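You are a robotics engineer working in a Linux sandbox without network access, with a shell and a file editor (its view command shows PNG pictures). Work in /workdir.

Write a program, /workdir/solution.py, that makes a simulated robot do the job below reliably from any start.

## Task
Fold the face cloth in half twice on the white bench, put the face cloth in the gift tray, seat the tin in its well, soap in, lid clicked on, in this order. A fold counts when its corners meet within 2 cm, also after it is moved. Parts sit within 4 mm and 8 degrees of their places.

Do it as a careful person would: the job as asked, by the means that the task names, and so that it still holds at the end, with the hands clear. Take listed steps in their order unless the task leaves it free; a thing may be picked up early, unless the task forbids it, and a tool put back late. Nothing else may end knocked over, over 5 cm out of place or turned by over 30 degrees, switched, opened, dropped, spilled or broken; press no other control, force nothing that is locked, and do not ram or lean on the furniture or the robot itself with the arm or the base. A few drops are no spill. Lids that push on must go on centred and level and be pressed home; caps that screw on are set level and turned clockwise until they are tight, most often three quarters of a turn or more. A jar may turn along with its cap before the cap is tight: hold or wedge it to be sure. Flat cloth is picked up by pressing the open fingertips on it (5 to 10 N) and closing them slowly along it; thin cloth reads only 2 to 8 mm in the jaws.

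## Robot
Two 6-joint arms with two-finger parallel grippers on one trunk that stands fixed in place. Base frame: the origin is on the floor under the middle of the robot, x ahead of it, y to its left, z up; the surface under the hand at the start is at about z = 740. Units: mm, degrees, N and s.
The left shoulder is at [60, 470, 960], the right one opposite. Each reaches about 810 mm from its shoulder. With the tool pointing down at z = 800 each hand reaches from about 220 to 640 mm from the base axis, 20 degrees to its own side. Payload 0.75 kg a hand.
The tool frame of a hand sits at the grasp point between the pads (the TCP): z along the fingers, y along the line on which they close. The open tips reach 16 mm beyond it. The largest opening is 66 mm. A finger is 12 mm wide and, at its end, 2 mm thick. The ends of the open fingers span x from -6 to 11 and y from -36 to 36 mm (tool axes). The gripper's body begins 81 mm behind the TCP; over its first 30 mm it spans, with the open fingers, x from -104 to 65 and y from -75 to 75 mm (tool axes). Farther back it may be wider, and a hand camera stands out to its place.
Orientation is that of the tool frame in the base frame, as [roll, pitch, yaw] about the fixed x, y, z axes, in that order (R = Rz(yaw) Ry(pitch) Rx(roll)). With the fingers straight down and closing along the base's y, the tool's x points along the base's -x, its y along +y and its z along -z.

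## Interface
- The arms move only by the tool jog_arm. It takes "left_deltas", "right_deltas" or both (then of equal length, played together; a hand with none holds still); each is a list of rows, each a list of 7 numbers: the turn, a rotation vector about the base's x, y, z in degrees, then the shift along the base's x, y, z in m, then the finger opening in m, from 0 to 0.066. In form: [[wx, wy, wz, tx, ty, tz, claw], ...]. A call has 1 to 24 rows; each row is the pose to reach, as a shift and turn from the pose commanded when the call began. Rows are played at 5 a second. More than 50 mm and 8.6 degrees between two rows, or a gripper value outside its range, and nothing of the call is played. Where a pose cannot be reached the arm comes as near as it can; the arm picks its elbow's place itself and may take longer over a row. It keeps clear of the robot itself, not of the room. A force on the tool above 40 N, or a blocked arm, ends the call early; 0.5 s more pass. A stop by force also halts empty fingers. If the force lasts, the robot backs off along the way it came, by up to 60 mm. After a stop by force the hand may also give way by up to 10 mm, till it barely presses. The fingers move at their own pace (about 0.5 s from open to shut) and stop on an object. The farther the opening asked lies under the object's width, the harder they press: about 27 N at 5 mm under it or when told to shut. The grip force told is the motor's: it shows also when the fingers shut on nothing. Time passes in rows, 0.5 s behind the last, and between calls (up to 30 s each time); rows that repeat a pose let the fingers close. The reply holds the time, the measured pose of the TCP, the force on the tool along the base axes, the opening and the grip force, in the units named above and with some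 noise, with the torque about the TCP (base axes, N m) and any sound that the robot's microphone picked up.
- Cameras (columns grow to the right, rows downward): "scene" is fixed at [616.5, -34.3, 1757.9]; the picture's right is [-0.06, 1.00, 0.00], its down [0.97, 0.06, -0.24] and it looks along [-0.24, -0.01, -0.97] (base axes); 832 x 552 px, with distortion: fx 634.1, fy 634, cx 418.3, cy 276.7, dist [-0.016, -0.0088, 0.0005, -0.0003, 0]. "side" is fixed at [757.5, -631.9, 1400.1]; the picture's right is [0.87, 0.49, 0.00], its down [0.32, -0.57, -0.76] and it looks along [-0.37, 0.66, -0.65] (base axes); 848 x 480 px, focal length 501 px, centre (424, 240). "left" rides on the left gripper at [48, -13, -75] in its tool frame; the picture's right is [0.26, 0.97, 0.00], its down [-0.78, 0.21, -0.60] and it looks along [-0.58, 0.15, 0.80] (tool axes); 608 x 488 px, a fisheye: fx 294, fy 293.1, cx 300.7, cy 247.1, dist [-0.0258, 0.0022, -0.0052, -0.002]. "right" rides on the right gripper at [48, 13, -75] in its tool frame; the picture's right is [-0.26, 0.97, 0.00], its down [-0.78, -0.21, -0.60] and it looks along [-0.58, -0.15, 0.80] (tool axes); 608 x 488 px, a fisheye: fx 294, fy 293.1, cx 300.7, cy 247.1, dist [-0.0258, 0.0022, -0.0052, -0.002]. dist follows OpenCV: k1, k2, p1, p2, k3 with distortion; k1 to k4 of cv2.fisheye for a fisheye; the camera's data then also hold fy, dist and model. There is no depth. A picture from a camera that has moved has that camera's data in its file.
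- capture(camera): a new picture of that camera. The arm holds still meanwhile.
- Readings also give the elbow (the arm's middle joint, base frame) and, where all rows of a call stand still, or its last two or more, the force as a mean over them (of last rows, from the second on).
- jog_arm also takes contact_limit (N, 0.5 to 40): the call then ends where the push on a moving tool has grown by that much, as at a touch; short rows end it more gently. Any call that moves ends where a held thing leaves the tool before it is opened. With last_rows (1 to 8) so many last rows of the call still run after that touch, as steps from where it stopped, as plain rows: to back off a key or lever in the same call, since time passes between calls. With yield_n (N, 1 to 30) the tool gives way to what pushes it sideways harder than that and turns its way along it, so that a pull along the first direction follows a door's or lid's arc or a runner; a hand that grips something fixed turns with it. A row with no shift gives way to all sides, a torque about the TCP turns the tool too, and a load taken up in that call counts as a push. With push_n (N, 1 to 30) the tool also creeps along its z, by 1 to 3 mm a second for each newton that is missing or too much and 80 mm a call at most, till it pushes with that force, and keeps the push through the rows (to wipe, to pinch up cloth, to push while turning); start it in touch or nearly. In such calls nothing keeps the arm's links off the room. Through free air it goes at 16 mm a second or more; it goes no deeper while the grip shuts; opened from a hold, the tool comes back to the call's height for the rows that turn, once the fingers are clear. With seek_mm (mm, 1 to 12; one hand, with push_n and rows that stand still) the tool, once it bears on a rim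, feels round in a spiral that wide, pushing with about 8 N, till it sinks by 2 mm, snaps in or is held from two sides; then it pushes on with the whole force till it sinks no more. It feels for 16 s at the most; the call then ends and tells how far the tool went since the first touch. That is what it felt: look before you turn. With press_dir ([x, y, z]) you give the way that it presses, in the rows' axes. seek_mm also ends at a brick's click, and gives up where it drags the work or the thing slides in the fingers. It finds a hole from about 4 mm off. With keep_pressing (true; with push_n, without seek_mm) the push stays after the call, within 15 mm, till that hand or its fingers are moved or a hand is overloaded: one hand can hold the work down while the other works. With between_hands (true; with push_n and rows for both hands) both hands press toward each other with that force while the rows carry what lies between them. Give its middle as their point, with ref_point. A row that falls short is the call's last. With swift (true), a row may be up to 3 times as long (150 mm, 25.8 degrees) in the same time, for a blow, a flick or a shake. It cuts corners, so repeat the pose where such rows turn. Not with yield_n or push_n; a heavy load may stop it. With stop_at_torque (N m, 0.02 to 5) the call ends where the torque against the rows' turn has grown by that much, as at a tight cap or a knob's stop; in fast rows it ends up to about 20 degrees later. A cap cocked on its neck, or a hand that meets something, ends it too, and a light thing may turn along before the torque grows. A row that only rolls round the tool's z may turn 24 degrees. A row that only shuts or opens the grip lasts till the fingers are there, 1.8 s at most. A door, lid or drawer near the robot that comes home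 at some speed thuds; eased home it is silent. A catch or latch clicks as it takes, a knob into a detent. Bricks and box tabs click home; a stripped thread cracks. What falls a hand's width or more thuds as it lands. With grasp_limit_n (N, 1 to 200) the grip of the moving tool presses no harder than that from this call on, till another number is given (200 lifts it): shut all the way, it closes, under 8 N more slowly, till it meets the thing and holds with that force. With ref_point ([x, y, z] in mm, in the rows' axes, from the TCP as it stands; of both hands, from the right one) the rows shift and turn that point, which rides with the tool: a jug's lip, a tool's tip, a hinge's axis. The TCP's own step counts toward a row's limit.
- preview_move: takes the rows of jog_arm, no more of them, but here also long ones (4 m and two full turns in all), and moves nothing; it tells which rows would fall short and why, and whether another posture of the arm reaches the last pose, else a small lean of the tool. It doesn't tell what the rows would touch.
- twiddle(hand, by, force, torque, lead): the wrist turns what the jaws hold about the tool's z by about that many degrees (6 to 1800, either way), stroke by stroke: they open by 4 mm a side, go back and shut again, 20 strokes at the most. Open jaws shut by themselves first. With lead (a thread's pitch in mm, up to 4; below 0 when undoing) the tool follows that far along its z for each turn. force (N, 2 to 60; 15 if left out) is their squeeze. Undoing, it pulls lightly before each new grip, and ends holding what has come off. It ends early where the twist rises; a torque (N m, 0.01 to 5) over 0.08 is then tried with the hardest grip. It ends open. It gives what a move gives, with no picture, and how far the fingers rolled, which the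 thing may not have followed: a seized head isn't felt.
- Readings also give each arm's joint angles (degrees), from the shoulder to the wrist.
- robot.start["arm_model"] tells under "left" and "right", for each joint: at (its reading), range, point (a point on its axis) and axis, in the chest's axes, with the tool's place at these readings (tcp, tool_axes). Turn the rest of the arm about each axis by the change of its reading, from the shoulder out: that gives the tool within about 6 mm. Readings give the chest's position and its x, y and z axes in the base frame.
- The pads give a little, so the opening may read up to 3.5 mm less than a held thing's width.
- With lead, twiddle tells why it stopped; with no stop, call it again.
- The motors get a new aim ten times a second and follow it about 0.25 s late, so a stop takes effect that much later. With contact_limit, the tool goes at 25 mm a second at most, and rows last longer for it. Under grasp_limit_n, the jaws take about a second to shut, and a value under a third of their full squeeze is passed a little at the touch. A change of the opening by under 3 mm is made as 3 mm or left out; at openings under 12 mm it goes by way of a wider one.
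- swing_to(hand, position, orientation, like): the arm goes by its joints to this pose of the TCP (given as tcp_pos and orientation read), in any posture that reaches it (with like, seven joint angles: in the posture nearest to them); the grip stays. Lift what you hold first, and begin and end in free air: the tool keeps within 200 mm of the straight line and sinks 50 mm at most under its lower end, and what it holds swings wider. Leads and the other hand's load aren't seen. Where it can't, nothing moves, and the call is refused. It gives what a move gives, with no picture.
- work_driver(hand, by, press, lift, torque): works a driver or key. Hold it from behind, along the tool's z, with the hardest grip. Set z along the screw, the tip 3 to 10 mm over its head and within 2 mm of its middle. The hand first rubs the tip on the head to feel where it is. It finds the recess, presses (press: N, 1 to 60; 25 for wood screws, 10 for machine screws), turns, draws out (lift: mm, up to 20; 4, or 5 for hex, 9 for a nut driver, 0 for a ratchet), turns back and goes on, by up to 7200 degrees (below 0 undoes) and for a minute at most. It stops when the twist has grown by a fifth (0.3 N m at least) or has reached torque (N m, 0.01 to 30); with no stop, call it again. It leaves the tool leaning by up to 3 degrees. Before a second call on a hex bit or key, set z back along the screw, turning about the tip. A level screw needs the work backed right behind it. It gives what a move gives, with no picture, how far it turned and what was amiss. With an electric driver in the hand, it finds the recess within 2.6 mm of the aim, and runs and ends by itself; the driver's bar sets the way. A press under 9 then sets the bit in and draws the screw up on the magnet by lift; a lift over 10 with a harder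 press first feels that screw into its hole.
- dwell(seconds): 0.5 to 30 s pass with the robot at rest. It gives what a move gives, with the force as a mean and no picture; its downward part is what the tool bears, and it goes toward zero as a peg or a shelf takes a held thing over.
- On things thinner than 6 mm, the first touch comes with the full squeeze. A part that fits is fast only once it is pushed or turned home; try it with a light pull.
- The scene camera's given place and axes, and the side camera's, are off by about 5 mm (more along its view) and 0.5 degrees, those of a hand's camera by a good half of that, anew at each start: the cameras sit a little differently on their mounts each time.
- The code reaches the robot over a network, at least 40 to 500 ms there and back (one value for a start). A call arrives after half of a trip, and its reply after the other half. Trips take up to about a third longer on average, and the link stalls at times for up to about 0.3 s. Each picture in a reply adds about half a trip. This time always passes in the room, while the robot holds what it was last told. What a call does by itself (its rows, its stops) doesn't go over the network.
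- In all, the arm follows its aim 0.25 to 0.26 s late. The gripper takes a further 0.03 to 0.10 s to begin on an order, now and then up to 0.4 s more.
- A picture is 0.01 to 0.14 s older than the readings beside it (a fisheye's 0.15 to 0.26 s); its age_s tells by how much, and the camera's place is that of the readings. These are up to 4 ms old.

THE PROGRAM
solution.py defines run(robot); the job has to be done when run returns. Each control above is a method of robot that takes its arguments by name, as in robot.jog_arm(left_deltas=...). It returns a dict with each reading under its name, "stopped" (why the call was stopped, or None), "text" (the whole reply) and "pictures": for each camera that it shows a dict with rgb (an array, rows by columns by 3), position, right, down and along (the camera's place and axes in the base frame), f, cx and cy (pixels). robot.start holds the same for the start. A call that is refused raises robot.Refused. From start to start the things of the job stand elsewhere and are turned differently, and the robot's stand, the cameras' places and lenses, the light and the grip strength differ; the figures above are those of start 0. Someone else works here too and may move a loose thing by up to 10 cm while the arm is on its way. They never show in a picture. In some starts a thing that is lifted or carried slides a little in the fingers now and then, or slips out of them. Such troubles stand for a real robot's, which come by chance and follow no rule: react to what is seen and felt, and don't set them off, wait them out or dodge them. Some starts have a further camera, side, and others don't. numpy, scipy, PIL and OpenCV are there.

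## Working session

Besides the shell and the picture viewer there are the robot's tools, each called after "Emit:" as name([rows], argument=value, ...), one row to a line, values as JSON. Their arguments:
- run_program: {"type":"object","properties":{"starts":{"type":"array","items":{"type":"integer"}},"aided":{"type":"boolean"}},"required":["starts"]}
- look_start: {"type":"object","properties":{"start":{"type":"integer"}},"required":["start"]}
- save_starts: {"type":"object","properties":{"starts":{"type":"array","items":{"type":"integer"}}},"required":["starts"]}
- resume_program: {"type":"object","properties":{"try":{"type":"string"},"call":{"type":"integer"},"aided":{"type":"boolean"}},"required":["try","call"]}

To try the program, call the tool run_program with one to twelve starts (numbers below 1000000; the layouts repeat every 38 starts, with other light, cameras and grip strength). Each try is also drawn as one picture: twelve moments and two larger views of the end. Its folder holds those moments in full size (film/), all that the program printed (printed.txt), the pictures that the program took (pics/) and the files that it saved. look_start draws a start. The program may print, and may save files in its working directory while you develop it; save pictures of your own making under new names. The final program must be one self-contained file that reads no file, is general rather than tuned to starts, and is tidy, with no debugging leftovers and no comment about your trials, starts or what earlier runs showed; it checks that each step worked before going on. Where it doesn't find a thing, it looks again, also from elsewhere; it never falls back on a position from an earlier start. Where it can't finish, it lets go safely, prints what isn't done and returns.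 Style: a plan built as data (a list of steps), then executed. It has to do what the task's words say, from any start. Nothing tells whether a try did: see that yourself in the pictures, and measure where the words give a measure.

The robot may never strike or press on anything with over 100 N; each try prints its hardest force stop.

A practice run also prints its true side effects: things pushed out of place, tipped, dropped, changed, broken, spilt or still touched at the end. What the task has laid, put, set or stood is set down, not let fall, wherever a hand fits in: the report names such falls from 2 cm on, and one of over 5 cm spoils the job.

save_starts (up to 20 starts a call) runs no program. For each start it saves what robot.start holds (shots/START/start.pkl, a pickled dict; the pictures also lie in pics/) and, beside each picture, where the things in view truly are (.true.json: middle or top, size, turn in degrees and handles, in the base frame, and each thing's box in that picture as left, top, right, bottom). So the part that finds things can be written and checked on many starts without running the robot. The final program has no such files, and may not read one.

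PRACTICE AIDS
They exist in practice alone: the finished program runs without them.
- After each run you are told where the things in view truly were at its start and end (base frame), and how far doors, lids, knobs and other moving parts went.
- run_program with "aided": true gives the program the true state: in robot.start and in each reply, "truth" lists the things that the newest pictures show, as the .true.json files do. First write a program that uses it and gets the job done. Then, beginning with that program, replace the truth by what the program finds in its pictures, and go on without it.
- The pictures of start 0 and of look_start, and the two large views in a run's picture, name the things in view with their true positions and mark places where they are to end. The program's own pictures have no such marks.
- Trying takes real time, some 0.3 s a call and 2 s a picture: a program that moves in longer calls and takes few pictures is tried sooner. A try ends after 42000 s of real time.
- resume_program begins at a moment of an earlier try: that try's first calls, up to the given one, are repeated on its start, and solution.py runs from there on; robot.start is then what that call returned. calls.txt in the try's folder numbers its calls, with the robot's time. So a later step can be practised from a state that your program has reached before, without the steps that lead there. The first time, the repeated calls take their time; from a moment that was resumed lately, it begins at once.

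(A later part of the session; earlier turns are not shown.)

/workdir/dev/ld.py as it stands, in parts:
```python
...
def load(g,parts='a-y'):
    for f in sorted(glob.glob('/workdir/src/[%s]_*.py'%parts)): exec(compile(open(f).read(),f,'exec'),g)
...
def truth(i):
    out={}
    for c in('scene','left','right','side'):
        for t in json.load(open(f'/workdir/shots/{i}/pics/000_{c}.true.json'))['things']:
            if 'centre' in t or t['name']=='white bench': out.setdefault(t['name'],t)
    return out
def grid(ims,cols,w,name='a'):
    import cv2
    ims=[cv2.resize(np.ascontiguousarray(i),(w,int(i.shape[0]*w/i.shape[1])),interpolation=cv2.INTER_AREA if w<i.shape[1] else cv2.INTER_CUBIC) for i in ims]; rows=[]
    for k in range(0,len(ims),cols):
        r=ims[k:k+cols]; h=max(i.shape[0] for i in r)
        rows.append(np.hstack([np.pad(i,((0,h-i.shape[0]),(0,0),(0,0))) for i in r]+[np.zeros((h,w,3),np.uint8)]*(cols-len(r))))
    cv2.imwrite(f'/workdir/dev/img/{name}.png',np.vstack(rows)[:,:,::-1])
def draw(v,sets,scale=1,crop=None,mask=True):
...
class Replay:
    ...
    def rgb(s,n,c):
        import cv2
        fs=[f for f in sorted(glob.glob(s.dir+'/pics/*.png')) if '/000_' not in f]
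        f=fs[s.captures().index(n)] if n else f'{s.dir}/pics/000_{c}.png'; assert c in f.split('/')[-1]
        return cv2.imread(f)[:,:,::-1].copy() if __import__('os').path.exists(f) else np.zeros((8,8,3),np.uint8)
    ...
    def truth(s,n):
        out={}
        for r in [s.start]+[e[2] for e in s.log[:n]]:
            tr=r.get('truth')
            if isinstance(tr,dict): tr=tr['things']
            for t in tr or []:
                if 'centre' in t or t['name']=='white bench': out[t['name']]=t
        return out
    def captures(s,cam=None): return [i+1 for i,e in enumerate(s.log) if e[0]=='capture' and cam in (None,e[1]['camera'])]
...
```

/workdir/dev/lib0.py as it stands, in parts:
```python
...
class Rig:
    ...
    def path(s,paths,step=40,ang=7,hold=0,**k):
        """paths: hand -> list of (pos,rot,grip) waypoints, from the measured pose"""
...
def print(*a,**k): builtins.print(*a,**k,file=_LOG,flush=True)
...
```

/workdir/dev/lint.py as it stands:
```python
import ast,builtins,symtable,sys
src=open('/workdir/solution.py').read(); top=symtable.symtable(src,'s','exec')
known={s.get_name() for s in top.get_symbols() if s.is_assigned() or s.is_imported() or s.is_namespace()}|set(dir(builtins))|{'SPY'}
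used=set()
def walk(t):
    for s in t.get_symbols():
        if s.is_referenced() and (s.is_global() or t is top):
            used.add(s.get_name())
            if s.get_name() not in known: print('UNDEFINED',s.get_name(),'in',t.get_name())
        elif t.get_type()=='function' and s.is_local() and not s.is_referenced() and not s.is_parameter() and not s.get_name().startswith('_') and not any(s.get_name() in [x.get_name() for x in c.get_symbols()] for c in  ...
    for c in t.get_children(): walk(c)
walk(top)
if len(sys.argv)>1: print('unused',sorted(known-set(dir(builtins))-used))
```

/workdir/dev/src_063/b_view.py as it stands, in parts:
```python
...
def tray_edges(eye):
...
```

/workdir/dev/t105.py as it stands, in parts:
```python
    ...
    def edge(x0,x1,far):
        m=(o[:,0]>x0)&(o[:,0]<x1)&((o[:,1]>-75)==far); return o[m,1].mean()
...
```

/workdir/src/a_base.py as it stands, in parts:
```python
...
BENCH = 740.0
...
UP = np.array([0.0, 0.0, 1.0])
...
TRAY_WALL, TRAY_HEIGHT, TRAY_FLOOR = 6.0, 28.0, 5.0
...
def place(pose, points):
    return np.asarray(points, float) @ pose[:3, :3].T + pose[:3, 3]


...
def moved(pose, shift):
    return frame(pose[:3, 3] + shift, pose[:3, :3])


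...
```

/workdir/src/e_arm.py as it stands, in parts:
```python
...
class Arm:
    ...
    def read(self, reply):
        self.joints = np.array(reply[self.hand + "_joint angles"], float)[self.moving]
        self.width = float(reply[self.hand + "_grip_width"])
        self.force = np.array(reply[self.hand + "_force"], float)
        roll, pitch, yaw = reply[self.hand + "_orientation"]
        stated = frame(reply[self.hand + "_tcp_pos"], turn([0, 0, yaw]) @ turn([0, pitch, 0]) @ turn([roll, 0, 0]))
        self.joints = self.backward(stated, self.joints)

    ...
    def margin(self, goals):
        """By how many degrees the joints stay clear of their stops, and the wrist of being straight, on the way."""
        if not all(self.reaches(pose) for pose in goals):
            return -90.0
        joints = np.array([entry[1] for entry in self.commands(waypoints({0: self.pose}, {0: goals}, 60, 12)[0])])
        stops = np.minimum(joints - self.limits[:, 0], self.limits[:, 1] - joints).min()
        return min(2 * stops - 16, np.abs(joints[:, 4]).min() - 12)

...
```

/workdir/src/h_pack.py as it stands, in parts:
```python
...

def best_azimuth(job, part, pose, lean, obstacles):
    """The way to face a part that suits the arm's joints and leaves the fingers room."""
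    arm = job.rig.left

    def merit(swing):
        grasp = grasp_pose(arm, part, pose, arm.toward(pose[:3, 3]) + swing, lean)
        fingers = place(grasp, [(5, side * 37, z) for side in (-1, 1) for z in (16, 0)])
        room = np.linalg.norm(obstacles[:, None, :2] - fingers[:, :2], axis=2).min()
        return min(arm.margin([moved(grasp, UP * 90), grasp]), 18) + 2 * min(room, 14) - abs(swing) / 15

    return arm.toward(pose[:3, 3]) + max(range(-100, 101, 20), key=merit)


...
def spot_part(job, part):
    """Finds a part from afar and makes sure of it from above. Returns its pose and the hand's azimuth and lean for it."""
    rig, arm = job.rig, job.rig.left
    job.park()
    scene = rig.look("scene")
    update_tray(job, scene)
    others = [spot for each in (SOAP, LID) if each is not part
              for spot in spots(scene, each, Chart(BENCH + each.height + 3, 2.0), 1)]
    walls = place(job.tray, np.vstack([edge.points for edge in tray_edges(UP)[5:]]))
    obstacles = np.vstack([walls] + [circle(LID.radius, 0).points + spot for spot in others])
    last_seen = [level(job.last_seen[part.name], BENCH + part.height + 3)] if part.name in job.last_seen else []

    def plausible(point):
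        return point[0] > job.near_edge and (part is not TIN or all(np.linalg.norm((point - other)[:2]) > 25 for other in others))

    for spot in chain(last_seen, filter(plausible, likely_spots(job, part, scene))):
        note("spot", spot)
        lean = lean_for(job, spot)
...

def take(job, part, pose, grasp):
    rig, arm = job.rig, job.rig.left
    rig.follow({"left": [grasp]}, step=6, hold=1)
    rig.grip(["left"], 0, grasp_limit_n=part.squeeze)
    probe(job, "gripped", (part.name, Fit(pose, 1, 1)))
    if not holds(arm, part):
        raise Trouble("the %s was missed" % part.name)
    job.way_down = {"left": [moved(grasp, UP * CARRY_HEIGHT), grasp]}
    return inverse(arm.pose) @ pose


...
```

```bash
cd /workdir; grep -E "^## (gripped|hover)|stand up|tumbled" runs/066_start2603/out.txt | tail -24 | cut -c1-200;  echo; grep -E "^## (gripped|hover)|stand up|tumbled|grasp_limit_n': 20" runs/066_start2600/out.txt | tail -30 | cut -c1-200; echo;  grep -E "^## (gripped|hover)|stand up|tumbled|grasp_limit_n': 20\.|DROPP" runs/066_start2612/out.txt | tail -48 | cut -c1-200; cat > dev/v1.py <<'E'
import sys; sys.path.insert(0,'/workdir/dev')
from ld import *
G={}; load(G)
ims=[]
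for a in sys.argv[1:]:
    run,ns=a.split(':'); R=Replay(run)
    for n in map(int,ns.split(',')):
        c=R.log[n-1][1]['camera']; im=R.rgb(n,c); import cv2; cv2.putText(im,'%s %d'%(run[-4:],n),(5,20),0,.7,(255,0,0),2); ims.append(im)
grid(ims,min(len(ims),4),400)
E
python3 dev/v1.py 066_start2603:185,187,189,191 066_start2600:236,238,242,245
```

```text
tumbled (np.float64(0.5612904512407293), 27.589595926698838)
stand up 27.589595926698838 35.713613937180654 10.000000000000028 27.589595926698834
## gripped soap true [453.9 109.4 775. ] tilt 30 in tray [ 97.6 -93.3  47. ] tips-top [ -2.6   3.4 -18.5] fit-true [-2.   2.   0.9] tilt 27.6 sup 1.00 seen 1.00
tumbled (np.float64(0.5657525551114172), 24.804257522525383)
stand up 24.804257522525383 34.91410075725075 10.000000000000028 24.804257522525383
## gripped soap true [453.9 107.4 775. ] tilt 29 in tray [ 97.6 -92.3  47. ] tips-top [ -2.1   3.5 -18.4] fit-true [-1.6  2.1  0.3] tilt 24.8 sup 1.00 seen 1.00
tumbled (np.float64(0.574933933819387), 25.8563788698609)
stand up 25.8563788698609 34.66640573790379 10.000000000000028 25.856378869860905
## gripped soap true [452.9 106.4 775. ] tilt 28 in tray [ 97.6 -91.3  47. ] tips-top [ -2.3   3.1 -18.6] fit-true [-1.6  0.8  0.8] tilt 25.9 sup 1.00 seen 1.00
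tumbled (np.float64(0.5672221132529237), 24.64578722893998)
stand up 24.64578722893998 33.812664408825725 10.000000000000028 24.64578722893998
## gripped soap true [453.9 103.4 775. ] tilt 26 in tray [ 97. -91.  47.] tips-top [ -1.    3.8 -18.3] fit-true [-2.3  2.3  0.5] tilt 24.6 sup 1.00 seen 1.00
tumbled (np.float64(0.5840223225010446), 22.782995111162833)
stand up 22.782995111162833 32.19475646012097 10.000000000000028 22.782995111162833
## gripped soap true [455.9  99.4 774. ] tilt 24 in tray [ 99. -89.  46.] tips-top [ -2.5   4.1 -18. ] fit-true [-2.8  2.8  0.6] tilt 22.8 sup 1.00 seen 1.00
tumbled (np.float64(0.57411538304324), 22.311270947817253)
stand up 22.311270947817253 30.821557577174715 10.000000000000028 22.31127094781725
## gripped soap true [456.9  97.4 774. ] tilt 24 in tray [ 97.4 -89.7  46. ] tips-top [ -2.3   4.1 -19. ] fit-true [-1.9  1.9  1.5] tilt 22.3 sup 1.00 seen 1.00
tumbled (np.float64(0.583135557692104), 19.914277071578283)
stand up 19.914277071578283 30.118789967831646 10.000000000000028 19.914277071578283
## gripped soap true [457.9  95.4 774. ] tilt 23 in tray [ 97.5 -87.7  46. ] tips-top [ -2.6   3.4 -18.1] fit-true [-2.1  1.5  0.3] tilt 19.9 sup 1.00 seen 1.00
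tumbled (np.float64(0.5919538202900958), 20.396877014618575)
stand up 20.396877014618575 27.955844898654362 10.000000000000028 20.396877014618575
## gripped soap true [459.9  91.4 774. ] tilt 23 in tray [ 97.  -87.4  46. ] tips-top [ -1.2   4.3 -17.7] fit-true [-2.6  3.   0.5] tilt 20.4 sup 1.00 seen 1.00

## gripped soap true [470.9 120.3 773. ] tilt 21 in tray [101.6 -83.7  45. ] tips-top [ -0.5  -1.5 -11. ] fit-true [-0.2  0.2  2.1] tilt 20.8 sup 1.00 seen 1.00
tumbled (np.float64(0.5529238901664942), 9.469800008890559)
## hover soap true [474.9 121.3 767. ] tilt 0 in tray [ 99.8 -80.   39. ] tips-top [ 0.5 -0.1  8. ] fit-true [ 1.6 -1.6  2.4] tilt 0.7 sup 0.81 seen 1.00
## hover soap true [474.9 121.3 767. ] tilt 0 in tray [ 99.8 -80.   39. ] tips-top [ 1.3 -2.  10.9] fit-true [ 1.9 -1.4  2.5] tilt 0.7 sup 0.81 seen 1.00
272 jog_arm t 638.9 {'grasp_limit_n': 20.0} l n2 [472.5 113.1 784.6] F[ 0.6 -0.8  2.9] w49.0 
## gripped soap true [476.9 119.3 767. ] tilt 0 in tray [100.7 -83.3  39. ] tips-top [ -2.6   1.  -12.2] fit-true [-0.1  0.6  2.5] tilt 0.7 sup 1.00 seen 1.00
tumbled (np.float64(0.5669957503510371), 10.318637288886876)
## hover soap true [476.9 119.3 767. ] tilt 0 in tray [100.7 -83.3  39. ] tips-top [0.1 2.6 9.4] fit-true [ 1.3 -0.8  2.1] tilt 1.0 sup 0.64 seen 1.00
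293 jog_arm t 698.1 {'grasp_limit_n': 20.0} l n2 [475.3 110.  785.6] F[-5.6  3.9  2.1] w49.0 
## gripped soap true [480.9 117.3 767. ] tilt 0 in tray [ 99.9 -82.9  39. ] tips-top [ -3.5  -0.3 -11.2] fit-true [-2.7  1.2  2.1] tilt 1.0 sup 1.00 seen 1.00
tumbled (np.float64(0.5735459099236103), 10.345813754423896)
## hover soap true [480.9 117.3 767. ] tilt 0 in tray [ 99.9 -82.9  39. ] tips-top [-2.4  0.4  7.9] fit-true [ 0.8 -0.6  2. ] tilt 1.4 sup 0.71 seen 1.00
314 jog_arm t 758.1 {'grasp_limit_n': 20.0} l n2 [480.1 108.1 786.1] F[-5.2  3.3  2.4] w49.0 
## gripped soap true [484.9 116.3 767. ] tilt 0 in tray [100.9 -82.7  39. ] tips-top [ -2.6  -1.  -10.7] fit-true [-3.2  0.4  2. ] tilt 1.4 sup 1.00 seen 1.00
tumbled (np.float64(0.5694562187914919), 9.600219483864606)
## hover soap true [485.9 116.3 767. ] tilt 0 in tray [100.7 -81.8  39. ] tips-top [-0.2 -1.3  9.5] fit-true [ 0.9 -1.2  2.3] tilt 1.4 sup 0.76 seen 1.00
335 jog_arm t 816.8 {'grasp_limit_n': 20.0} l n2 [483.4 108.8 785.2] F[-9.   5.2  1.9] w49.0 
## gripped soap true [487.9 115.3 767. ] tilt 0 in tray [ 99.3 -83.5  39. ] tips-top [ -2.5   0.5 -11.6] fit-true [-1.1 -0.2  2.3] tilt 1.4 sup 1.00 seen 1.00
tumbled (np.float64(0.5749554239596337), 9.205880439460111)
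## hover soap true [487.9 115.3 767. ] tilt 0 in tray [ 99.3 -83.5  39. ] tips-top [-0.3 -1.9 11.2] fit-true [ 1.5 -0.9  2.5] tilt 1.2 sup 0.72 seen 1.00
357 jog_arm t 878.5 {'grasp_limit_n': 20.0} l n2 [487.  106.4 787.2] F[-3.8  2.   2. ] w49.0 
## gripped soap true [491.9 114.3 767. ] tilt 0 in tray [100.1 -82.4  39. ] tips-top [-3.  -1.2 -9.7] fit-true [-2.5  0.1  2.5] tilt 1.2 sup 1.00 seen 1.00
tumbled (np.float64(0.5749507387062698), 8.651592228459423)
## hover soap true [491.9 114.3 767. ] tilt 0 in tray [100.1 -82.4  39. ] tips-top [-1.2  0.7  7.7] fit-true [ 1.2 -1.1  2. ] tilt 0.6 sup 0.67 seen 1.00
378 jog_arm t 937.5 {'grasp_limit_n': 20.0} l n2 [490.5 105.6 786.3] F[-6.6  4.2  2.5] w49.0 
## gripped soap true [494.9 113.3 767. ] tilt 0 in tray [ 99.7 -83.9  39. ] tips-top [ -2.9  -1.4 -10.8] fit-true [-1.8 -0.1  2. ] tilt 0.6 sup 1.00 seen 1.00
tumbled (np.float64(0.5806384228333833), 8.686518842708892)
## hover soap true [494.9 113.3 767. ] tilt 0 in tray [ 99.7 -83.9  39. ] tips-top [ 0.1 -0.8  8.4] fit-true [ 1.3 -1.4  2. ] tilt 0.8 sup 0.66 seen 1.00
399 jog_arm t 996.9 {'grasp_limit_n': 20.0} l n2 [494.6 106.3 785.9] F[-5.3  4.1  1.6] w49.0 
## gripped soap true [498.9 112.3 767. ] tilt 0 in tray [100.5 -82.8  39. ] tips-top [ -2.9   0.  -11.2] fit-true [-2.7 -0.4  2. ] tilt 0.8 sup 1.00 seen 1.00

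## gripped tin true [344.9   8.2 754. ] tilt 0 in tray [ 259.8 -187.7   28. ] tips-top [ -0.3   3.  -13.6] fit-true [ 1.7  3.1 -0.7] tilt 0.9 sup 1.00 seen 1.00
tumbled (np.float64(0.6393923915464597), 0.14148862247138264)
## hover tin true [382.9  84.2 754. ] tilt 0 in tray [ 179.8 -159.3   28. ] tips-top [0.3 1.9 8.4] fit-true [ 0.3  2.  -0. ] tilt 0.7 sup 0.74 seen 1.00
## gripped tin true [381.9  84.2 754. ] tilt 0 in tray [ 179.9 -160.3   28. ] tips-top [  0.5   0.8 -12.9] fit-true [ 1.3  2.  -0. ] tilt 0.7 sup 1.00 seen 1.00
## hover soap true [365.9 251.2 758. ] tilt 0 in tray [  16.1 -196.5   30. ] tips-top [ 1.2  3.4 11.1] fit-true [0.5 3.8 1.3] tilt 0.0 sup 0.98 seen 1.00
228 jog_arm t 417.6 {'grasp_limit_n': 20.0} l n2 [361.4 256.3 771.8] F[-3.6  1.1  0.9] w42.0 
## gripped soap true [363.9 251.2 758. ] tilt 0 in tray [  16.3 -198.5   30. ] tips-top [ -0.3   2.  -12.9] fit-true [2.5 3.8 1.3] tilt 0.0 sup 1.00 seen 1.00
DROPPED soap [376.0, 247.0, 758.0] 0
tumbled (np.float64(0.6213826140967449), 2.010860140401431)
## hover soap true [376.9 243.2 758. ] tilt 0 in tray [  22.7 -184.6   30. ] tips-top [-1.5  2.6  5.5] fit-true [-0.6  2.8  0.9] tilt 2.0 sup 0.93 seen 1.00
248 jog_arm t 452.8 {'grasp_limit_n': 20.0} l n2 [374.2 248.7 771.8] F[-4.7  2.5  3.2] w42.0 
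## gripped soap true [376.9 242.2 758. ] tilt 0 in tray [  23.7 -184.5   30. ] tips-top [  0.    3.  -12.8] fit-true [-0.6  3.8  0.9] tilt 2.0 sup 1.00 seen 1.00
DROPPED soap [458.0, 157.0, 775.0] 29
tumbled (np.float64(0.5807399837228966), 23.24355692810957)
stand up 23.24355692810957 35.54391274039941 10.000000000000028 23.24355692810957
269 jog_arm t 501.7 {'grasp_limit_n': 20.0} l n2 [461.5 161.8 782.9] F[-0.6  0.1  3.6] w49.2 
## gripped soap true [459.9 152.2 775. ] tilt 28 in tray [ 98.2 -92.2  47. ] tips-top [ -1.2   5.8 -19.1] fit-true [-1.5  2.8 -1.3] tilt 23.2 sup 1.00 seen 1.00
tumbled (np.float64(0.563816580661665), 24.224414017062912)
stand up 24.224414017062912 36.62836062632395 10.000000000000028 24.224414017062912
289 jog_arm t 552.0 {'grasp_limit_n': 20.0} l n2 [463.8 160.5 782.4] F[ 2.9 -2.8  4.3] w49.6 
## gripped soap true [460.9 151.2 775. ] tilt 27 in tray [ 98.1 -91.2  47. ] tips-top [  0.2   5.3 -19.6] fit-true [-2.2  2.8 -0.1] tilt 24.2 sup 1.00 seen 1.00
tumbled (np.float64(0.5752451682834223), 22.971205568961757)
stand up 22.971205568961757 36.36933476851529 10.000000000000028 22.971205568961757
310 jog_arm t 604.9 {'grasp_limit_n': 20.0} l n2 [461.2 157.8 782.9] F[-2.5  2.   3.5] w49.6 
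## gripped soap true [460.9 149.2 775. ] tilt 27 in tray [ 99.  -90.1  47. ] tips-top [ -2.5   4.8 -19.1] fit-true [-1.5  3.2  0.1] tilt 23.0 sup 1.00 seen 1.00
tumbled (np.float64(0.5698279626205385), 22.653963820395845)
stand up 22.653963820395845 37.074426234709605 10.000000000000028 22.653963820395845
330 jog_arm t 655.2 {'grasp_limit_n': 20.0} l n2 [463.7 155.8 781.8] F[-2.8  2.6  3. ] w49.6 
## gripped soap true [461.9 146.2 774. ] tilt 26 in tray [ 98.3 -90.8  46. ] tips-top [ -1.    5.7 -19.2] fit-true [-1.9  4.   0.9] tilt 22.7 sup 1.00 seen 1.00
tumbled (np.float64(0.5800888659729249), 21.44213496810328)
stand up 21.44213496810328 37.093880519254135 10.000000000000028 21.44213496810328
350 jog_arm t 705.6 {'grasp_limit_n': 20.0} l n2 [464.1 152.4 783.6] F[0.6 0.  4.4] w50.0 
## gripped soap true [463.9 143.2 774. ] tilt 24 in tray [ 99.  -87.7  46. ] tips-top [ -2.6   5.4 -17.4] fit-true [-2.7  4.5 -0.3] tilt 21.4 sup 1.00 seen 1.00
tumbled (np.float64(0.5875373278413195), 18.8084841376533)
## hover soap true [463.9 143.2 774. ] tilt 24 in tray [ 99.  -87.7  46. ] tips-top [6.6 0.3 7.6] fit-true [0.4 1.4 0.7] tilt 22.9 sup 0.81 seen 1.00
372 jog_arm t 751.1 {'grasp_limit_n': 20.0} l n2 [470.7 148.8 787.8] F[-6.4  4.2  1.2] w41.6 
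## gripped soap true [464.9 143.2 774. ] tilt 23 in tray [ 98.9 -86.7  46. ] tips-top [  0.    2.  -10.7] fit-true [-0.6  1.4  0.7] tilt 22.9 sup 1.00 seen 1.00
## hover lid true [363.9 162.2 752. ] tilt 0 in tray [  88.8 -189.    18.5] tips-top [-0.3  1.4  7.3] fit-true [0.1 2.6 0.7] tilt 0.4 sup 0.82 seen 1.00
## gripped lid true [362.9 162.2 752. ] tilt 0 in tray [  88.9 -190.    18.5] tips-top [ 0.   2.3 -8.9] fit-true [1.1 2.6 0.7] tilt 0.4 sup 1.00 seen 1.00
DROPPED lid [424.0, 148.0, 766.0] 30
tumbled (np.float64(1.5603317960443426), 31.63202865851677)
stand up 31.63202865851677 33.64706634768778 10.000000000000028 31.632028658516774
## gripped lid true [423.9 146.2 766. ] tilt 29 in tray [  99.5 -127.8   32.5] tips-top [ -1.6   1.6 -14.9] fit-true [ 0.8 -0.3 -0.5] tilt 31.6 sup 1.00 seen 1.00
tumbled (np.float64(1.4863251709497305), 1.051005663474238)
## hover lid true [325.9 -54.8 746. ] tilt 0 in tray [ 308.3 -207.9   12.5] tips-top [17.6 63.5  6.4] fit-true [17.7 62.1 -0.7] tilt 2.0 sup 0.04 seen 1.00
tumbled (np.float64(1.409341091700193), 1.6677695696653663)
## hover lid true [325.9 -54.8 746. ] tilt 0 in tray [ 308.3 -207.9   12.5] tips-top [-0.4  2.4  8.6] fit-true [-0.5  2.6 -0.2] tilt 0.6 sup 0.86 seen 1.00
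## gripped lid true [323.9 -54.8 747. ] tilt 0 in tray [ 308.5 -209.9   13.5] tips-top [ -1.    3.2 -12.1] fit-true [ 1.5  2.6 -1.2] tilt 0.6 sup 1.00 seen 1.00
```

```bash
cd /workdir; for s in 2585 2606 2612 2615; do echo == $s; grep -B4 -A9 "left the tool" runs/066_start$s/out.txt | grep -vE "^--" | awk '/## gripped|left the tool|grasp_limit|## spot|## held/' | cut -c1-220; done; echo; grep -B3 -A1 -E "sup 0.[0-4]" runs/066_start2594/out.txt runs/066_start2618/out.txt runs/066_start2612/out.txt | grep "##" | cut -c1-230
```

```text
== 2585
107 jog_arm t 185.0 {'grasp_limit_n': 14.0} l n2 [394.7 247.2 773.7] F[0.5 0.9 3.7] w51.3 
## gripped tin true [393.  242.8 754. ] tilt 0 in tray [ -79. -144.   28.] tips-top [  1.    0.3 -10.7] fit-true [ 1.4 -0.3  0. ] tilt 0.7 sup 1.00 seen 1.00
108 jog_arm t 187.6  l n5 [395.3 245.4 821. ] F[ 1.7 -1.5  0.9] w0.4 stopped in row 5 (left hand): the held thing left the tool; the commanded pose is now the measured one
## spot tin true [394.  235.8 754. ] tilt 0 in tray [ -72. -143.   28.] tips-top [-0.2 11.7 70.1] fit-true [ 1.1  0.9 -0.2] tilt 1.0 sup 0.60 seen 1.00
== 2606
129 jog_arm t 242.5 {'grasp_limit_n': 14.0} l n2 [401.5 177.8 775.9] F[-2.7  4.5  0.9] w51.2 
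## gripped tin true [404.  175.1 760. ] tilt 0 in tray [  88.4 -149.9   34. ] tips-top [ -0.7  -1.3 -11.9] fit-true [-0.2 -1.5  0.4] tilt 0.3 sup 1.00 seen 1.00
130 jog_arm t 244.3  l n4 [401.9 177.1 814.8] F[ 0.3 -0.4  0.2] w31.5 stopped in row 4 (left hand): the held thing left the tool; the commanded pose is now the measured one
219 jog_arm t 405.2 {'grasp_limit_n': 20.0} l n2 [413.7 177.2 770.3] F[-6.8  4.3  2.1] w42.0 
## gripped soap true [416.  177.1 757. ] tilt 16 in tray [  85.4 -138.1   29. ] tips-top [ -3.   -1.  -12.6] fit-true [-1.4 -0.6  1.6] tilt 16.1 sup 1.00 seen 1.00
220 jog_arm t 407.3  l n4 [415.9 178.5 807.9] F[ 0.  -1.  -0.3] w18.2 stopped in row 4 (left hand): the held thing left the tool; the commanded pose is now the measured one
== 2612
176 jog_arm t 322.1 {'grasp_limit_n': 14.0} l n2 [344.9  14.5 769.1] F[-2.5  2.9  3.5] w51.2 
## gripped tin true [344.9   8.2 754. ] tilt 0 in tray [ 259.8 -187.7   28. ] tips-top [ -0.3   3.  -13.6] fit-true [ 1.7  3.1 -0.7] tilt 0.9 sup 1.00 seen 1.00
178 jog_arm t 325.9  l n16 [387.3 119.1 825.5] F[ 0.2  1.3 -0.2] w24.0 stopped in row 5 (left hand): the held thing left the tool; the commanded pose is now the measured one
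== 2615
179 jog_arm t 355.6 {'grasp_limit_n': 20.0} l n2 [307.5 264.2 773.2] F[-2.7  0.1  4.1] w41.9 
## gripped soap true [309.1 267.  758. ] tilt 0 in tray [ -11.  -209.9   30. ] tips-top [ -1.2  -1.1 -12.5] fit-true [ 0.2 -0.3  1.2] tilt 0.0 sup 1.00 seen 1.00
180 jog_arm t 357.8  l n4 [309.1 263.8 813.4] F[ 0.8 -1.2 -0.3] w10.2 stopped in row 4 (left hand): the held thing left the tool; the commanded pose is now the measured one
## spot soap true [312.1 270.  758. ] tilt 0 in tray [ -14.2 -207.    30. ] tips-top [-2.8  0.2 67.2] fit-true [ 0.  -1.4  1.5] tilt 0.0 sup 0.95 seen 1.00

runs/066_start2594/out.txt:## hover soap true [356.1 219.  758. ] tilt 0 in tray [ -12. -213.   30.] tips-top [ 25.  -20.    8.2] fit-true [ 24.3 -20.9  -1.4] tilt 2.2 sup 0.03 seen 1.00
runs/066_start2618/out.txt:## hover tin true [365.2 280.1 760. ] tilt 0 in tray [ -56.1 -196.6   34. ] tips-top [-18.7  25.4   8.4] fit-true [-20.3  21.1  -1.1] tilt 7.0 sup 0.15 seen 1.00
runs/066_start2612/out.txt:## hover tin true [346.9   9.2 754. ] tilt 0 in tray [ 258.6 -185.9   28. ] tips-top [-1.7  1.7  6.1] fit-true [ 0.6  1.6 -2.9] tilt 4.7 sup 0.35 seen 1.00
runs/066_start2612/out.txt:## hover lid true [325.9 -54.8 746. ] tilt 0 in tray [ 308.3 -207.9   12.5] tips-top [17.6 63.5  6.4] fit-true [17.7 62.1 -0.7] tilt 2.0 sup 0.04 seen 1.00
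```

```bash
cd /workdir; python3 - <<'E'
p='src/h_pack.py'; s=open(p).read()
s=s.replace('''def best_azimuth(job, part, pose, lean, obstacles):''','''def tray_walls(job):
    return place(job.tray, np.vstack([edge.points for edge in tray_edges(UP)[5:]]))


def finger_room(part, grasp, obstacles):
    """How near the closing fingers come to these points, as seen from above."""
    fingers = place(grasp, list(product([5], (-37, -part.radius - 4, part.radius + 4, 37), (16, 0))))
    return np.linalg.norm(obstacles[:, None, :2] - fingers[:, :2], axis=2).min()


def best_azimuth(job, part, pose, lean, obstacles):''')
s=s.replace('''        fingers = place(grasp, [(5, side * 37, z) for side in (-1, 1) for z in (16, 0)])
        room = np.linalg.norm(obstacles[:, None, :2] - fingers[:, :2], axis=2).min()
        return min(arm.margin([moved(grasp, UP * 90), grasp]), 18) + 2 * min(room, 14) - abs(swing) / 15
''','''        return min(arm.margin([moved(grasp, UP * 90), grasp]), 18) + 2 * min(finger_room(part, grasp, obstacles), 14) - abs(swing) / 15
''')
s=s.replace('''    walls = place(job.tray, np.vstack([edge.points for edge in tray_edges(UP)[5:]]))
    obstacles = np.vstack([walls] + [''','''    obstacles = np.vstack([tray_walls(job)] + [''')
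s=s.replace('''def take(job, part, pose, grasp):
    rig, arm = job.rig, job.rig.left
''','''def take(job, part, pose, grasp):
    """Grips the part, a little higher where that takes the fingertips over a wall of the tray. Returns the hold."""
    rig, arm = job.rig, job.rig.left
    rise = BENCH + TRAY_HEIGHT + 3 - place(grasp, [(0, 0, 16), (11, 0, 16)])[:, 2].min()
    if 0 < rise < 8 and finger_room(part, grasp, tray_walls(job)) < 9:
        grasp = moved(grasp, UP * rise)
''')
open(p,'w').write(s)
E
python3 dev/t118.py 066; grep -h "^## \(fold1\|fold2\|carried\|pinch3\|down3\)" runs/066_start2597/out.txt; cat dev/t127.py
```

```text
066_start2585 fold [ -4   2   6  -9   4  11 -10  -1  18] 10/20  tray [ -1   2   8 -10   4  12  -8   2  23] 10/24
066_start2588 fold [-10   0   6   2   3  10  -2  -9  20] 12/22  tray [-4  1  6  8  5 10 10 -8 22] 16/25
066_start2591 fold [  4  -1   6  -6   5  11 -10  -4  23] 14/25  tray [ 6  2  9  0  9 13  0 -2 26] 10/26
066_start2594 fold [-3  5  5  3  2 11 -2 -7 20] 12/21  tray [ 0  9  4  5  9  8  7 -1 23] 12/24
066_start2597 fold [ -8  -3   6   1  -3  11   0 -10  20] 10/22  tray [-10   2   9   1   3  13   9  -5  22] 20/24
066_start2600 fold [-5  1  6  2  2 11 -6 -7 22] 12/23  tray [-2  2  6  5  3 12  1 -6 24] 9/24
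066_start2603 fold [ -5  -2   6  -7   2  11 -11  -3  21] 11/23  tray [ 3  0  5  2  2 11  3 -2 22] 5/22
066_start2606 fold [ -5   0   6  -6   3  12 -13  -4  22] 13/25  tray [-1  0  6 -1  3 11 -4 -4 23] 7/23
066_start2609 fold [ -3  -2   6  -3   2  12  -9 -10  21] 13/24  tray [ 5  1  7  2 10 10 -2 -1 24] 11/24
066_start2612 fold [-9  1  6  0  4 11 -7 -4 22] 10/23  tray [-4 10  6  1 11 12 -3  3 23] 11/23
066_start2615 fold [ -6   4   6  -6   8  12 -13   2  23] 13/26  tray [ 0  3  5  0  6 11 -7  3 24] 7/25
066_start2618 fold [ -4  -2   6  -5   2  12  -5 -10  19] 12/22  tray [  1   0   7  -3   4  11  -1 -10  21] 14/23
mean fold [-4.8  0.2  5.9 -2.8  2.8 11.2 -7.3 -5.6 20.9] 
sd        [3.4 2.4 0.3 4.  2.4 0.6 4.2 3.7 1.5] 
mean tray [-0.6  2.8  6.5  0.9  5.7 11.2  0.4 -2.7 23.1] 
sd        [4.1 3.3 1.5 4.4 2.9 1.3 5.6 3.9 1.3]
## fold1 [[423.0, 44.0, 750.0], [451.0, -243.0, 752.0], [448.0, -255.0, 743.0], [433.0, 46.0, 743.0]]
## fold2 [[426.0, 29.0, 749.0], [435.0, 29.0, 754.0], [434.0, 22.0, 763.0], [434.0, 32.0, 743.0]]
## pinch3 [[401.0, 8.0, 760.0], [407.0, 4.0, 762.0], [409.0, 8.0, 781.0], [402.0, -2.0, 749.0]]
## down3 [[504.0, 384.0, 774.0], [509.0, 387.0, 776.0], [513.0, 385.0, 794.0], [511.0, 385.0, 760.0]]
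## carried [[480.0, 406.0, 757.0], [482.0, 417.0, 761.0], [492.0, 422.0, 770.0], [485.0, 415.0, 748.0]]
import sys,glob,pickle,numpy as np
np.set_printoptions(precision=1,suppress=True,linewidth=200)
out=[]
for run in '046 047 048 049 050 051 052 053 054 055 056 057'.split():
  for d in sorted(glob.glob('runs/%s_start*'%run)):
    try: L=pickle.load(open(d+'/log.pkl','rb'))
    except Exception: continue
    pr={}
    for p in L['extra'].get('probe',[]): pr.setdefault(p[0],p)
    if 'carried' not in pr: continue
    f=pr['fold2'][2]; K=pr['fold2'][5]; c=pr['carried'][2]; inv=np.linalg.inv(K)
    fk=(f@inv[:3,:3].T+inv[:3,3])
    l=pr['lift3']; A=np.linalg.inv(l[8]['left']); lc=l[2]@A[:3,:3].T+A[:3,3]
    sp=lambda q:np.linalg.norm(q[:,None,:2]-q[:,:2],axis=2).max()
    out.append((l[4]['left'],d[5:],pr['pinch3'][4]['left'],pr['hang3'][4]['left'],fk[:,:2].ravel().round().astype(int),round(sp(f)),round(sp(c)),np.linalg.norm(c[3,:2]-c[:3,:2].mean(0)).round()))
out.sort(key=lambda r:r[0])
for r in out[:22]+out[-6:]: print(*r)
w=np.array([r[0] for r in out]); print(len(w),np.percentile(w,[5,10,25,50,75,95]))
F=np.array([r[4] for r in out]); print(F.mean(0),F.std(0)); print(F[:,6:].min(0),F[:,6:].max(0))
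```

```bash
cd /workdir; python3 - <<'E'
import sys; sys.path.insert(0,'dev')
from ld import *
R=Replay('066_start2597')
for p in R.d['extra']['probe']: print(p[0],p[1],end='; ')
print(R.captures('left')[:14])
t=R.truth(len(R.log))['face cloth']; print(t)
E
ls runs/066_start2597 runs/066_start2597/film
```

```text
lift1 31; drag 33; down1 40; fold1 45; lift2 52; aim2 54; aim2 56; down2 56; fold2 61; hover3 64; touch3 67; under3 68; pinch3 69; lift3 70; hang3 71; down3 76; open3 77; carried 78; end 309; [4, 6, 8, 36, 39, 54, 56, 83, 86, 97, 99, 101, 103, 107]
{'name': 'face cloth', 'centre': [540.0, 344.0, 759.0], 'corners': [[458.0, 285.0, 766.0], [586.0, 255.0, 757.0], [627.0, 410.0, 757.0], [481.0, 420.0, 761.0]], 'top_z': 782.0, 'own_corners': [[479.0, 408.0, 757.0], [481.0, 420.0, 761.0], [491.0, 424.0, 770.0], [484.0, 417.0, 748.0]], 'lies_open': 0.27}
runs/066_start2597:
calls.txt
film
film.png
log.pkl
out.txt
pics
printed.txt
solution.py

runs/066_start2597/film:
00_0s.png
01_29s.png
02_70s.png
03_102s.png
04_152s.png
05_218s.png
06_280s.png
07_358s.png
08_411s.png
09_447s.png
10_523s.png
11_640s.png
```

```bash
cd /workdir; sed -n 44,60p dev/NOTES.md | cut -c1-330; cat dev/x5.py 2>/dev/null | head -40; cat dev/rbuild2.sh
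```

```text
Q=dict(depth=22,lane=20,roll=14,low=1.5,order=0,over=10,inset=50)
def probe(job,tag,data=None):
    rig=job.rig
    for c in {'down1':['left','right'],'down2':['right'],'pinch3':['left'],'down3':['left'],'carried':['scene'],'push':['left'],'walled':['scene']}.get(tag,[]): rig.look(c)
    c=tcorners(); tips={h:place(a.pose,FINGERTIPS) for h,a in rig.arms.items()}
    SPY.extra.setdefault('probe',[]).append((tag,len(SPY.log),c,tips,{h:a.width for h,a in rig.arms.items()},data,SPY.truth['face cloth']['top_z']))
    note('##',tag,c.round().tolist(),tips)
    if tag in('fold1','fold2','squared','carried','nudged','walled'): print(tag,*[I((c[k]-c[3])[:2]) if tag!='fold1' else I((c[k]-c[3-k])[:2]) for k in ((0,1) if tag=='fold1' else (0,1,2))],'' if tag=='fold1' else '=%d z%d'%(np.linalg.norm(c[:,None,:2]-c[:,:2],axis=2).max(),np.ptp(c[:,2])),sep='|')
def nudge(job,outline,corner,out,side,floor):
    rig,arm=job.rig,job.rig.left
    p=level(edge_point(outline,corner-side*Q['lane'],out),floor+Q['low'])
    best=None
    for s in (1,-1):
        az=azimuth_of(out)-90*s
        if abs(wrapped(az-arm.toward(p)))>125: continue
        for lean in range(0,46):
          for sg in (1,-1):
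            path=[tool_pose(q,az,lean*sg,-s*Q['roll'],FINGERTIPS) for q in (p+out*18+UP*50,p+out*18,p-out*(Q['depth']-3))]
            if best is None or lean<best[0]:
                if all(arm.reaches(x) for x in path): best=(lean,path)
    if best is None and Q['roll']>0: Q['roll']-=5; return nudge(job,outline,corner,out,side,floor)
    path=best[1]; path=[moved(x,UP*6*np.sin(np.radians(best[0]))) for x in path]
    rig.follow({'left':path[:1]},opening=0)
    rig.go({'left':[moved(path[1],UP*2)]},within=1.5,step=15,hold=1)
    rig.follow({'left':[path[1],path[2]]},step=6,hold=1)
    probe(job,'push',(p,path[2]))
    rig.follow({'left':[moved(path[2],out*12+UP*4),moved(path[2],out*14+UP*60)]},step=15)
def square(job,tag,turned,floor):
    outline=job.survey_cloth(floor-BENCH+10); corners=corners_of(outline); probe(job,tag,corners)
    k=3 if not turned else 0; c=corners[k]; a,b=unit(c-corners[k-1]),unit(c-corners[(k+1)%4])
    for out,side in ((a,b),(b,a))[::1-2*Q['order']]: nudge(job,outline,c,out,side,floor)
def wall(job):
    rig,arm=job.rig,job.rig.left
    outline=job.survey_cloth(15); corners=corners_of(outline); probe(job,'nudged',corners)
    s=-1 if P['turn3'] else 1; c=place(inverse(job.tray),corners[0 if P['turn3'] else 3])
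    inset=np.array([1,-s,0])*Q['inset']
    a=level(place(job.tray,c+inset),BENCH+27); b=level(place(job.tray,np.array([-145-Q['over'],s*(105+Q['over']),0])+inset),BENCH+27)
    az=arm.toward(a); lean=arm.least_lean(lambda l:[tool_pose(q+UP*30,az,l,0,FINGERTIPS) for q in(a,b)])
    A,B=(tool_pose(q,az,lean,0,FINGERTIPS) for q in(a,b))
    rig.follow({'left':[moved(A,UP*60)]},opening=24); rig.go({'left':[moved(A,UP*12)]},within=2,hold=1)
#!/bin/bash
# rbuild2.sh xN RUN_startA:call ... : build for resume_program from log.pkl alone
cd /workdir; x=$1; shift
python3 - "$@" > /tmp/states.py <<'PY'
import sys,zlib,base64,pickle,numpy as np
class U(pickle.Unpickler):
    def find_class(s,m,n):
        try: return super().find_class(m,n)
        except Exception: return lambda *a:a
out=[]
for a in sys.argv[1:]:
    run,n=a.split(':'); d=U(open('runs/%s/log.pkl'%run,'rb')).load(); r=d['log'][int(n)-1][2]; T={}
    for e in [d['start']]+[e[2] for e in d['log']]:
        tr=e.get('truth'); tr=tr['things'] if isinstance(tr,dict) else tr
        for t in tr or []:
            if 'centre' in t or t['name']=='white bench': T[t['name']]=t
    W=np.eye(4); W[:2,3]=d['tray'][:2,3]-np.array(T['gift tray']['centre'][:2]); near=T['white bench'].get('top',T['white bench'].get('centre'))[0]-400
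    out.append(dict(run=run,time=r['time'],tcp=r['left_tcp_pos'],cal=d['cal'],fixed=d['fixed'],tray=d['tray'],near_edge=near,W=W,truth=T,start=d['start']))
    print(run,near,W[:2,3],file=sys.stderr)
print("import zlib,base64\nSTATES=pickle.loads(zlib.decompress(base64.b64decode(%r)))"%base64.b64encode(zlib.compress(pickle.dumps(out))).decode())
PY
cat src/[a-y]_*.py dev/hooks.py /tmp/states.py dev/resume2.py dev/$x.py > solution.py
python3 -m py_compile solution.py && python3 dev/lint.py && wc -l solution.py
```

```bash
cd /workdir; sed -i "s/056 057'/056 057 066'/" dev/t127.py; python3 dev/t127.py; grep -n "left_grip_width\|w[0-9]" runs/063_start248/calls.txt | head -3; sed -n 55,80p runs/063_start248/calls.txt | cut -c1-160
```

```text
7.8 049_start2167 8.4 7.8 [-8  0 -1 -3  9  7 -2  1] 18 25 21.0
8.2 046_start2069 8.6 8.2 [-6  3 -2 -5 11 -3  1  2] 18 24 20.0
8.4 046_start2060 8.9 8.4 [ -2  -1   0   1   8  16   3 -10] 26 34 23.0
8.4 048_start2149 8.4 8.1 [-3  1 -2 -8  2 -5  2  9] 17 20 18.0
8.6 048_start2129 8.8 8.4 [-7  2 -3 -5  5  5 -3  2] 13 19 18.0
8.6 052_start2300 9.1 8.6 [ -6  -5 -10  -5   1  -1   1   1] 13 18 11.0
8.7 050_start2225 9.0 8.7 [  0  -6   4 -15  11 -10   1   4] 19 26 18.0
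8.7 051_start2250 9.1 8.7 [-3 -8 -9  6 -4  8  1  1] 16 25 15.0
8.7 055_start2376 9.1 8.7 [-5 -8 -4  4  1  2  0  3] 13 12 11.0
8.8 048_start2163 9.2 8.8 [-4  2  4 -5  8  6  0  7] 13 17 9.0
8.8 051_start2260 9.2 8.8 [-5  0  0  0  6  8 -1  4] 14 16 5.0
8.8 054_start2325 9.1 8.6 [ 1 -1 -5  0 -2  5  3 11] 13 34 32.0
8.8 054_start2328 8.8 8.4 [ 0 -7 -5 -3 -4  2  1  5] 12 27 21.0
8.8 055_start2364 9.2 8.8 [ 2 -8 -2  2  4  7  0  5] 15 19 5.0
8.8 056_start2404 9.2 8.8 [  1 -11  -2   9  -2   3   0   2] 20 19 9.0
8.8 056_start2414 8.8 8.4 [  1  -4  -9 -12   0 -19   2   9] 28 21 16.0
8.8 057_start2432 9.1 8.5 [ 1 -3 -1 -4  5  6 -3 -1] 10 15 7.0
8.8 066_start2612 9.2 8.8 [ 4 -6 -4 -1  7 -1 -1  2] 11 11 8.0
8.9 047_start2097 9.2 8.9 [-4  2 -3 -6  4  5  0  2] 13 29 26.0
8.9 050_start2222 9.2 8.9 [ -2  -1   5 -13  11  -3   0   6] 20 28 16.0
8.9 052_start2301 9.2 8.9 [-3 -5 -4 -3  8 -3 -1  3] 12 21 0.0
8.9 054_start2335 9.1 8.6 [-2  8 -6 -7  5  3  4  5] 16 16 9.0
10.1 052_start2280 10.5 10.1 [-5 -2 -4  0  7  8  0  0] 15 17 2.0
10.1 055_start2357 10.6 9.9 [-8  0  1 -5 10  3 -4  5] 18 19 5.0
10.3 047_start2127 10.6 10.3 [-5  1  2 -4  8  6 -2  2] 14 15 7.0
10.4 047_start2092 10.9 10.4 [-5 -2 -2 -4  4  3 -2  5] 10 13 10.0
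10.5 050_start2205 10.8 10.2 [-5  0  1 -7 11  1 -4  5] 16 18 2.0
11.9 056_start2394 12.6 11.8 [  1  -8  51 -27  -2  -1  -3  -1] 60 51 14.0
144 [ 8.7  8.8  9.   9.2  9.6 10. ]
[-2.4 -1.  -1.5 -3.9  5.9  2.4 -0.7  3. ] [3.  4.1 5.5 4.7 3.6 5.6 2.3 3.5]
[ -5 -10] [ 8 11]
55 93.6 s capture
56 95.8 s jog_arm
57 97.8 s jog_arm
58 101.1 s jog_arm
59 101.3 s capture
60 101.8 s capture
61 105.7 s jog_arm
62 108.2 s jog_arm
63 110.9 s jog_arm
64 111.1 s capture
65 114.2 s jog_arm
66 115.5 s jog_arm
67 119.2 s jog_arm
68 121.1 s jog_arm
69 122.8 s jog_arm
70 126.7 s jog_arm
71 131.8 s jog_arm
72 131.9 s capture
73 137.0 s jog_arm
74 138.9 s jog_arm
75 140.8 s jog_arm
76 145.1 s jog_arm
77 147.9 s jog_arm
78 150.8 s jog_arm
79 151.0 s capture
80 152.6 s jog_arm
```

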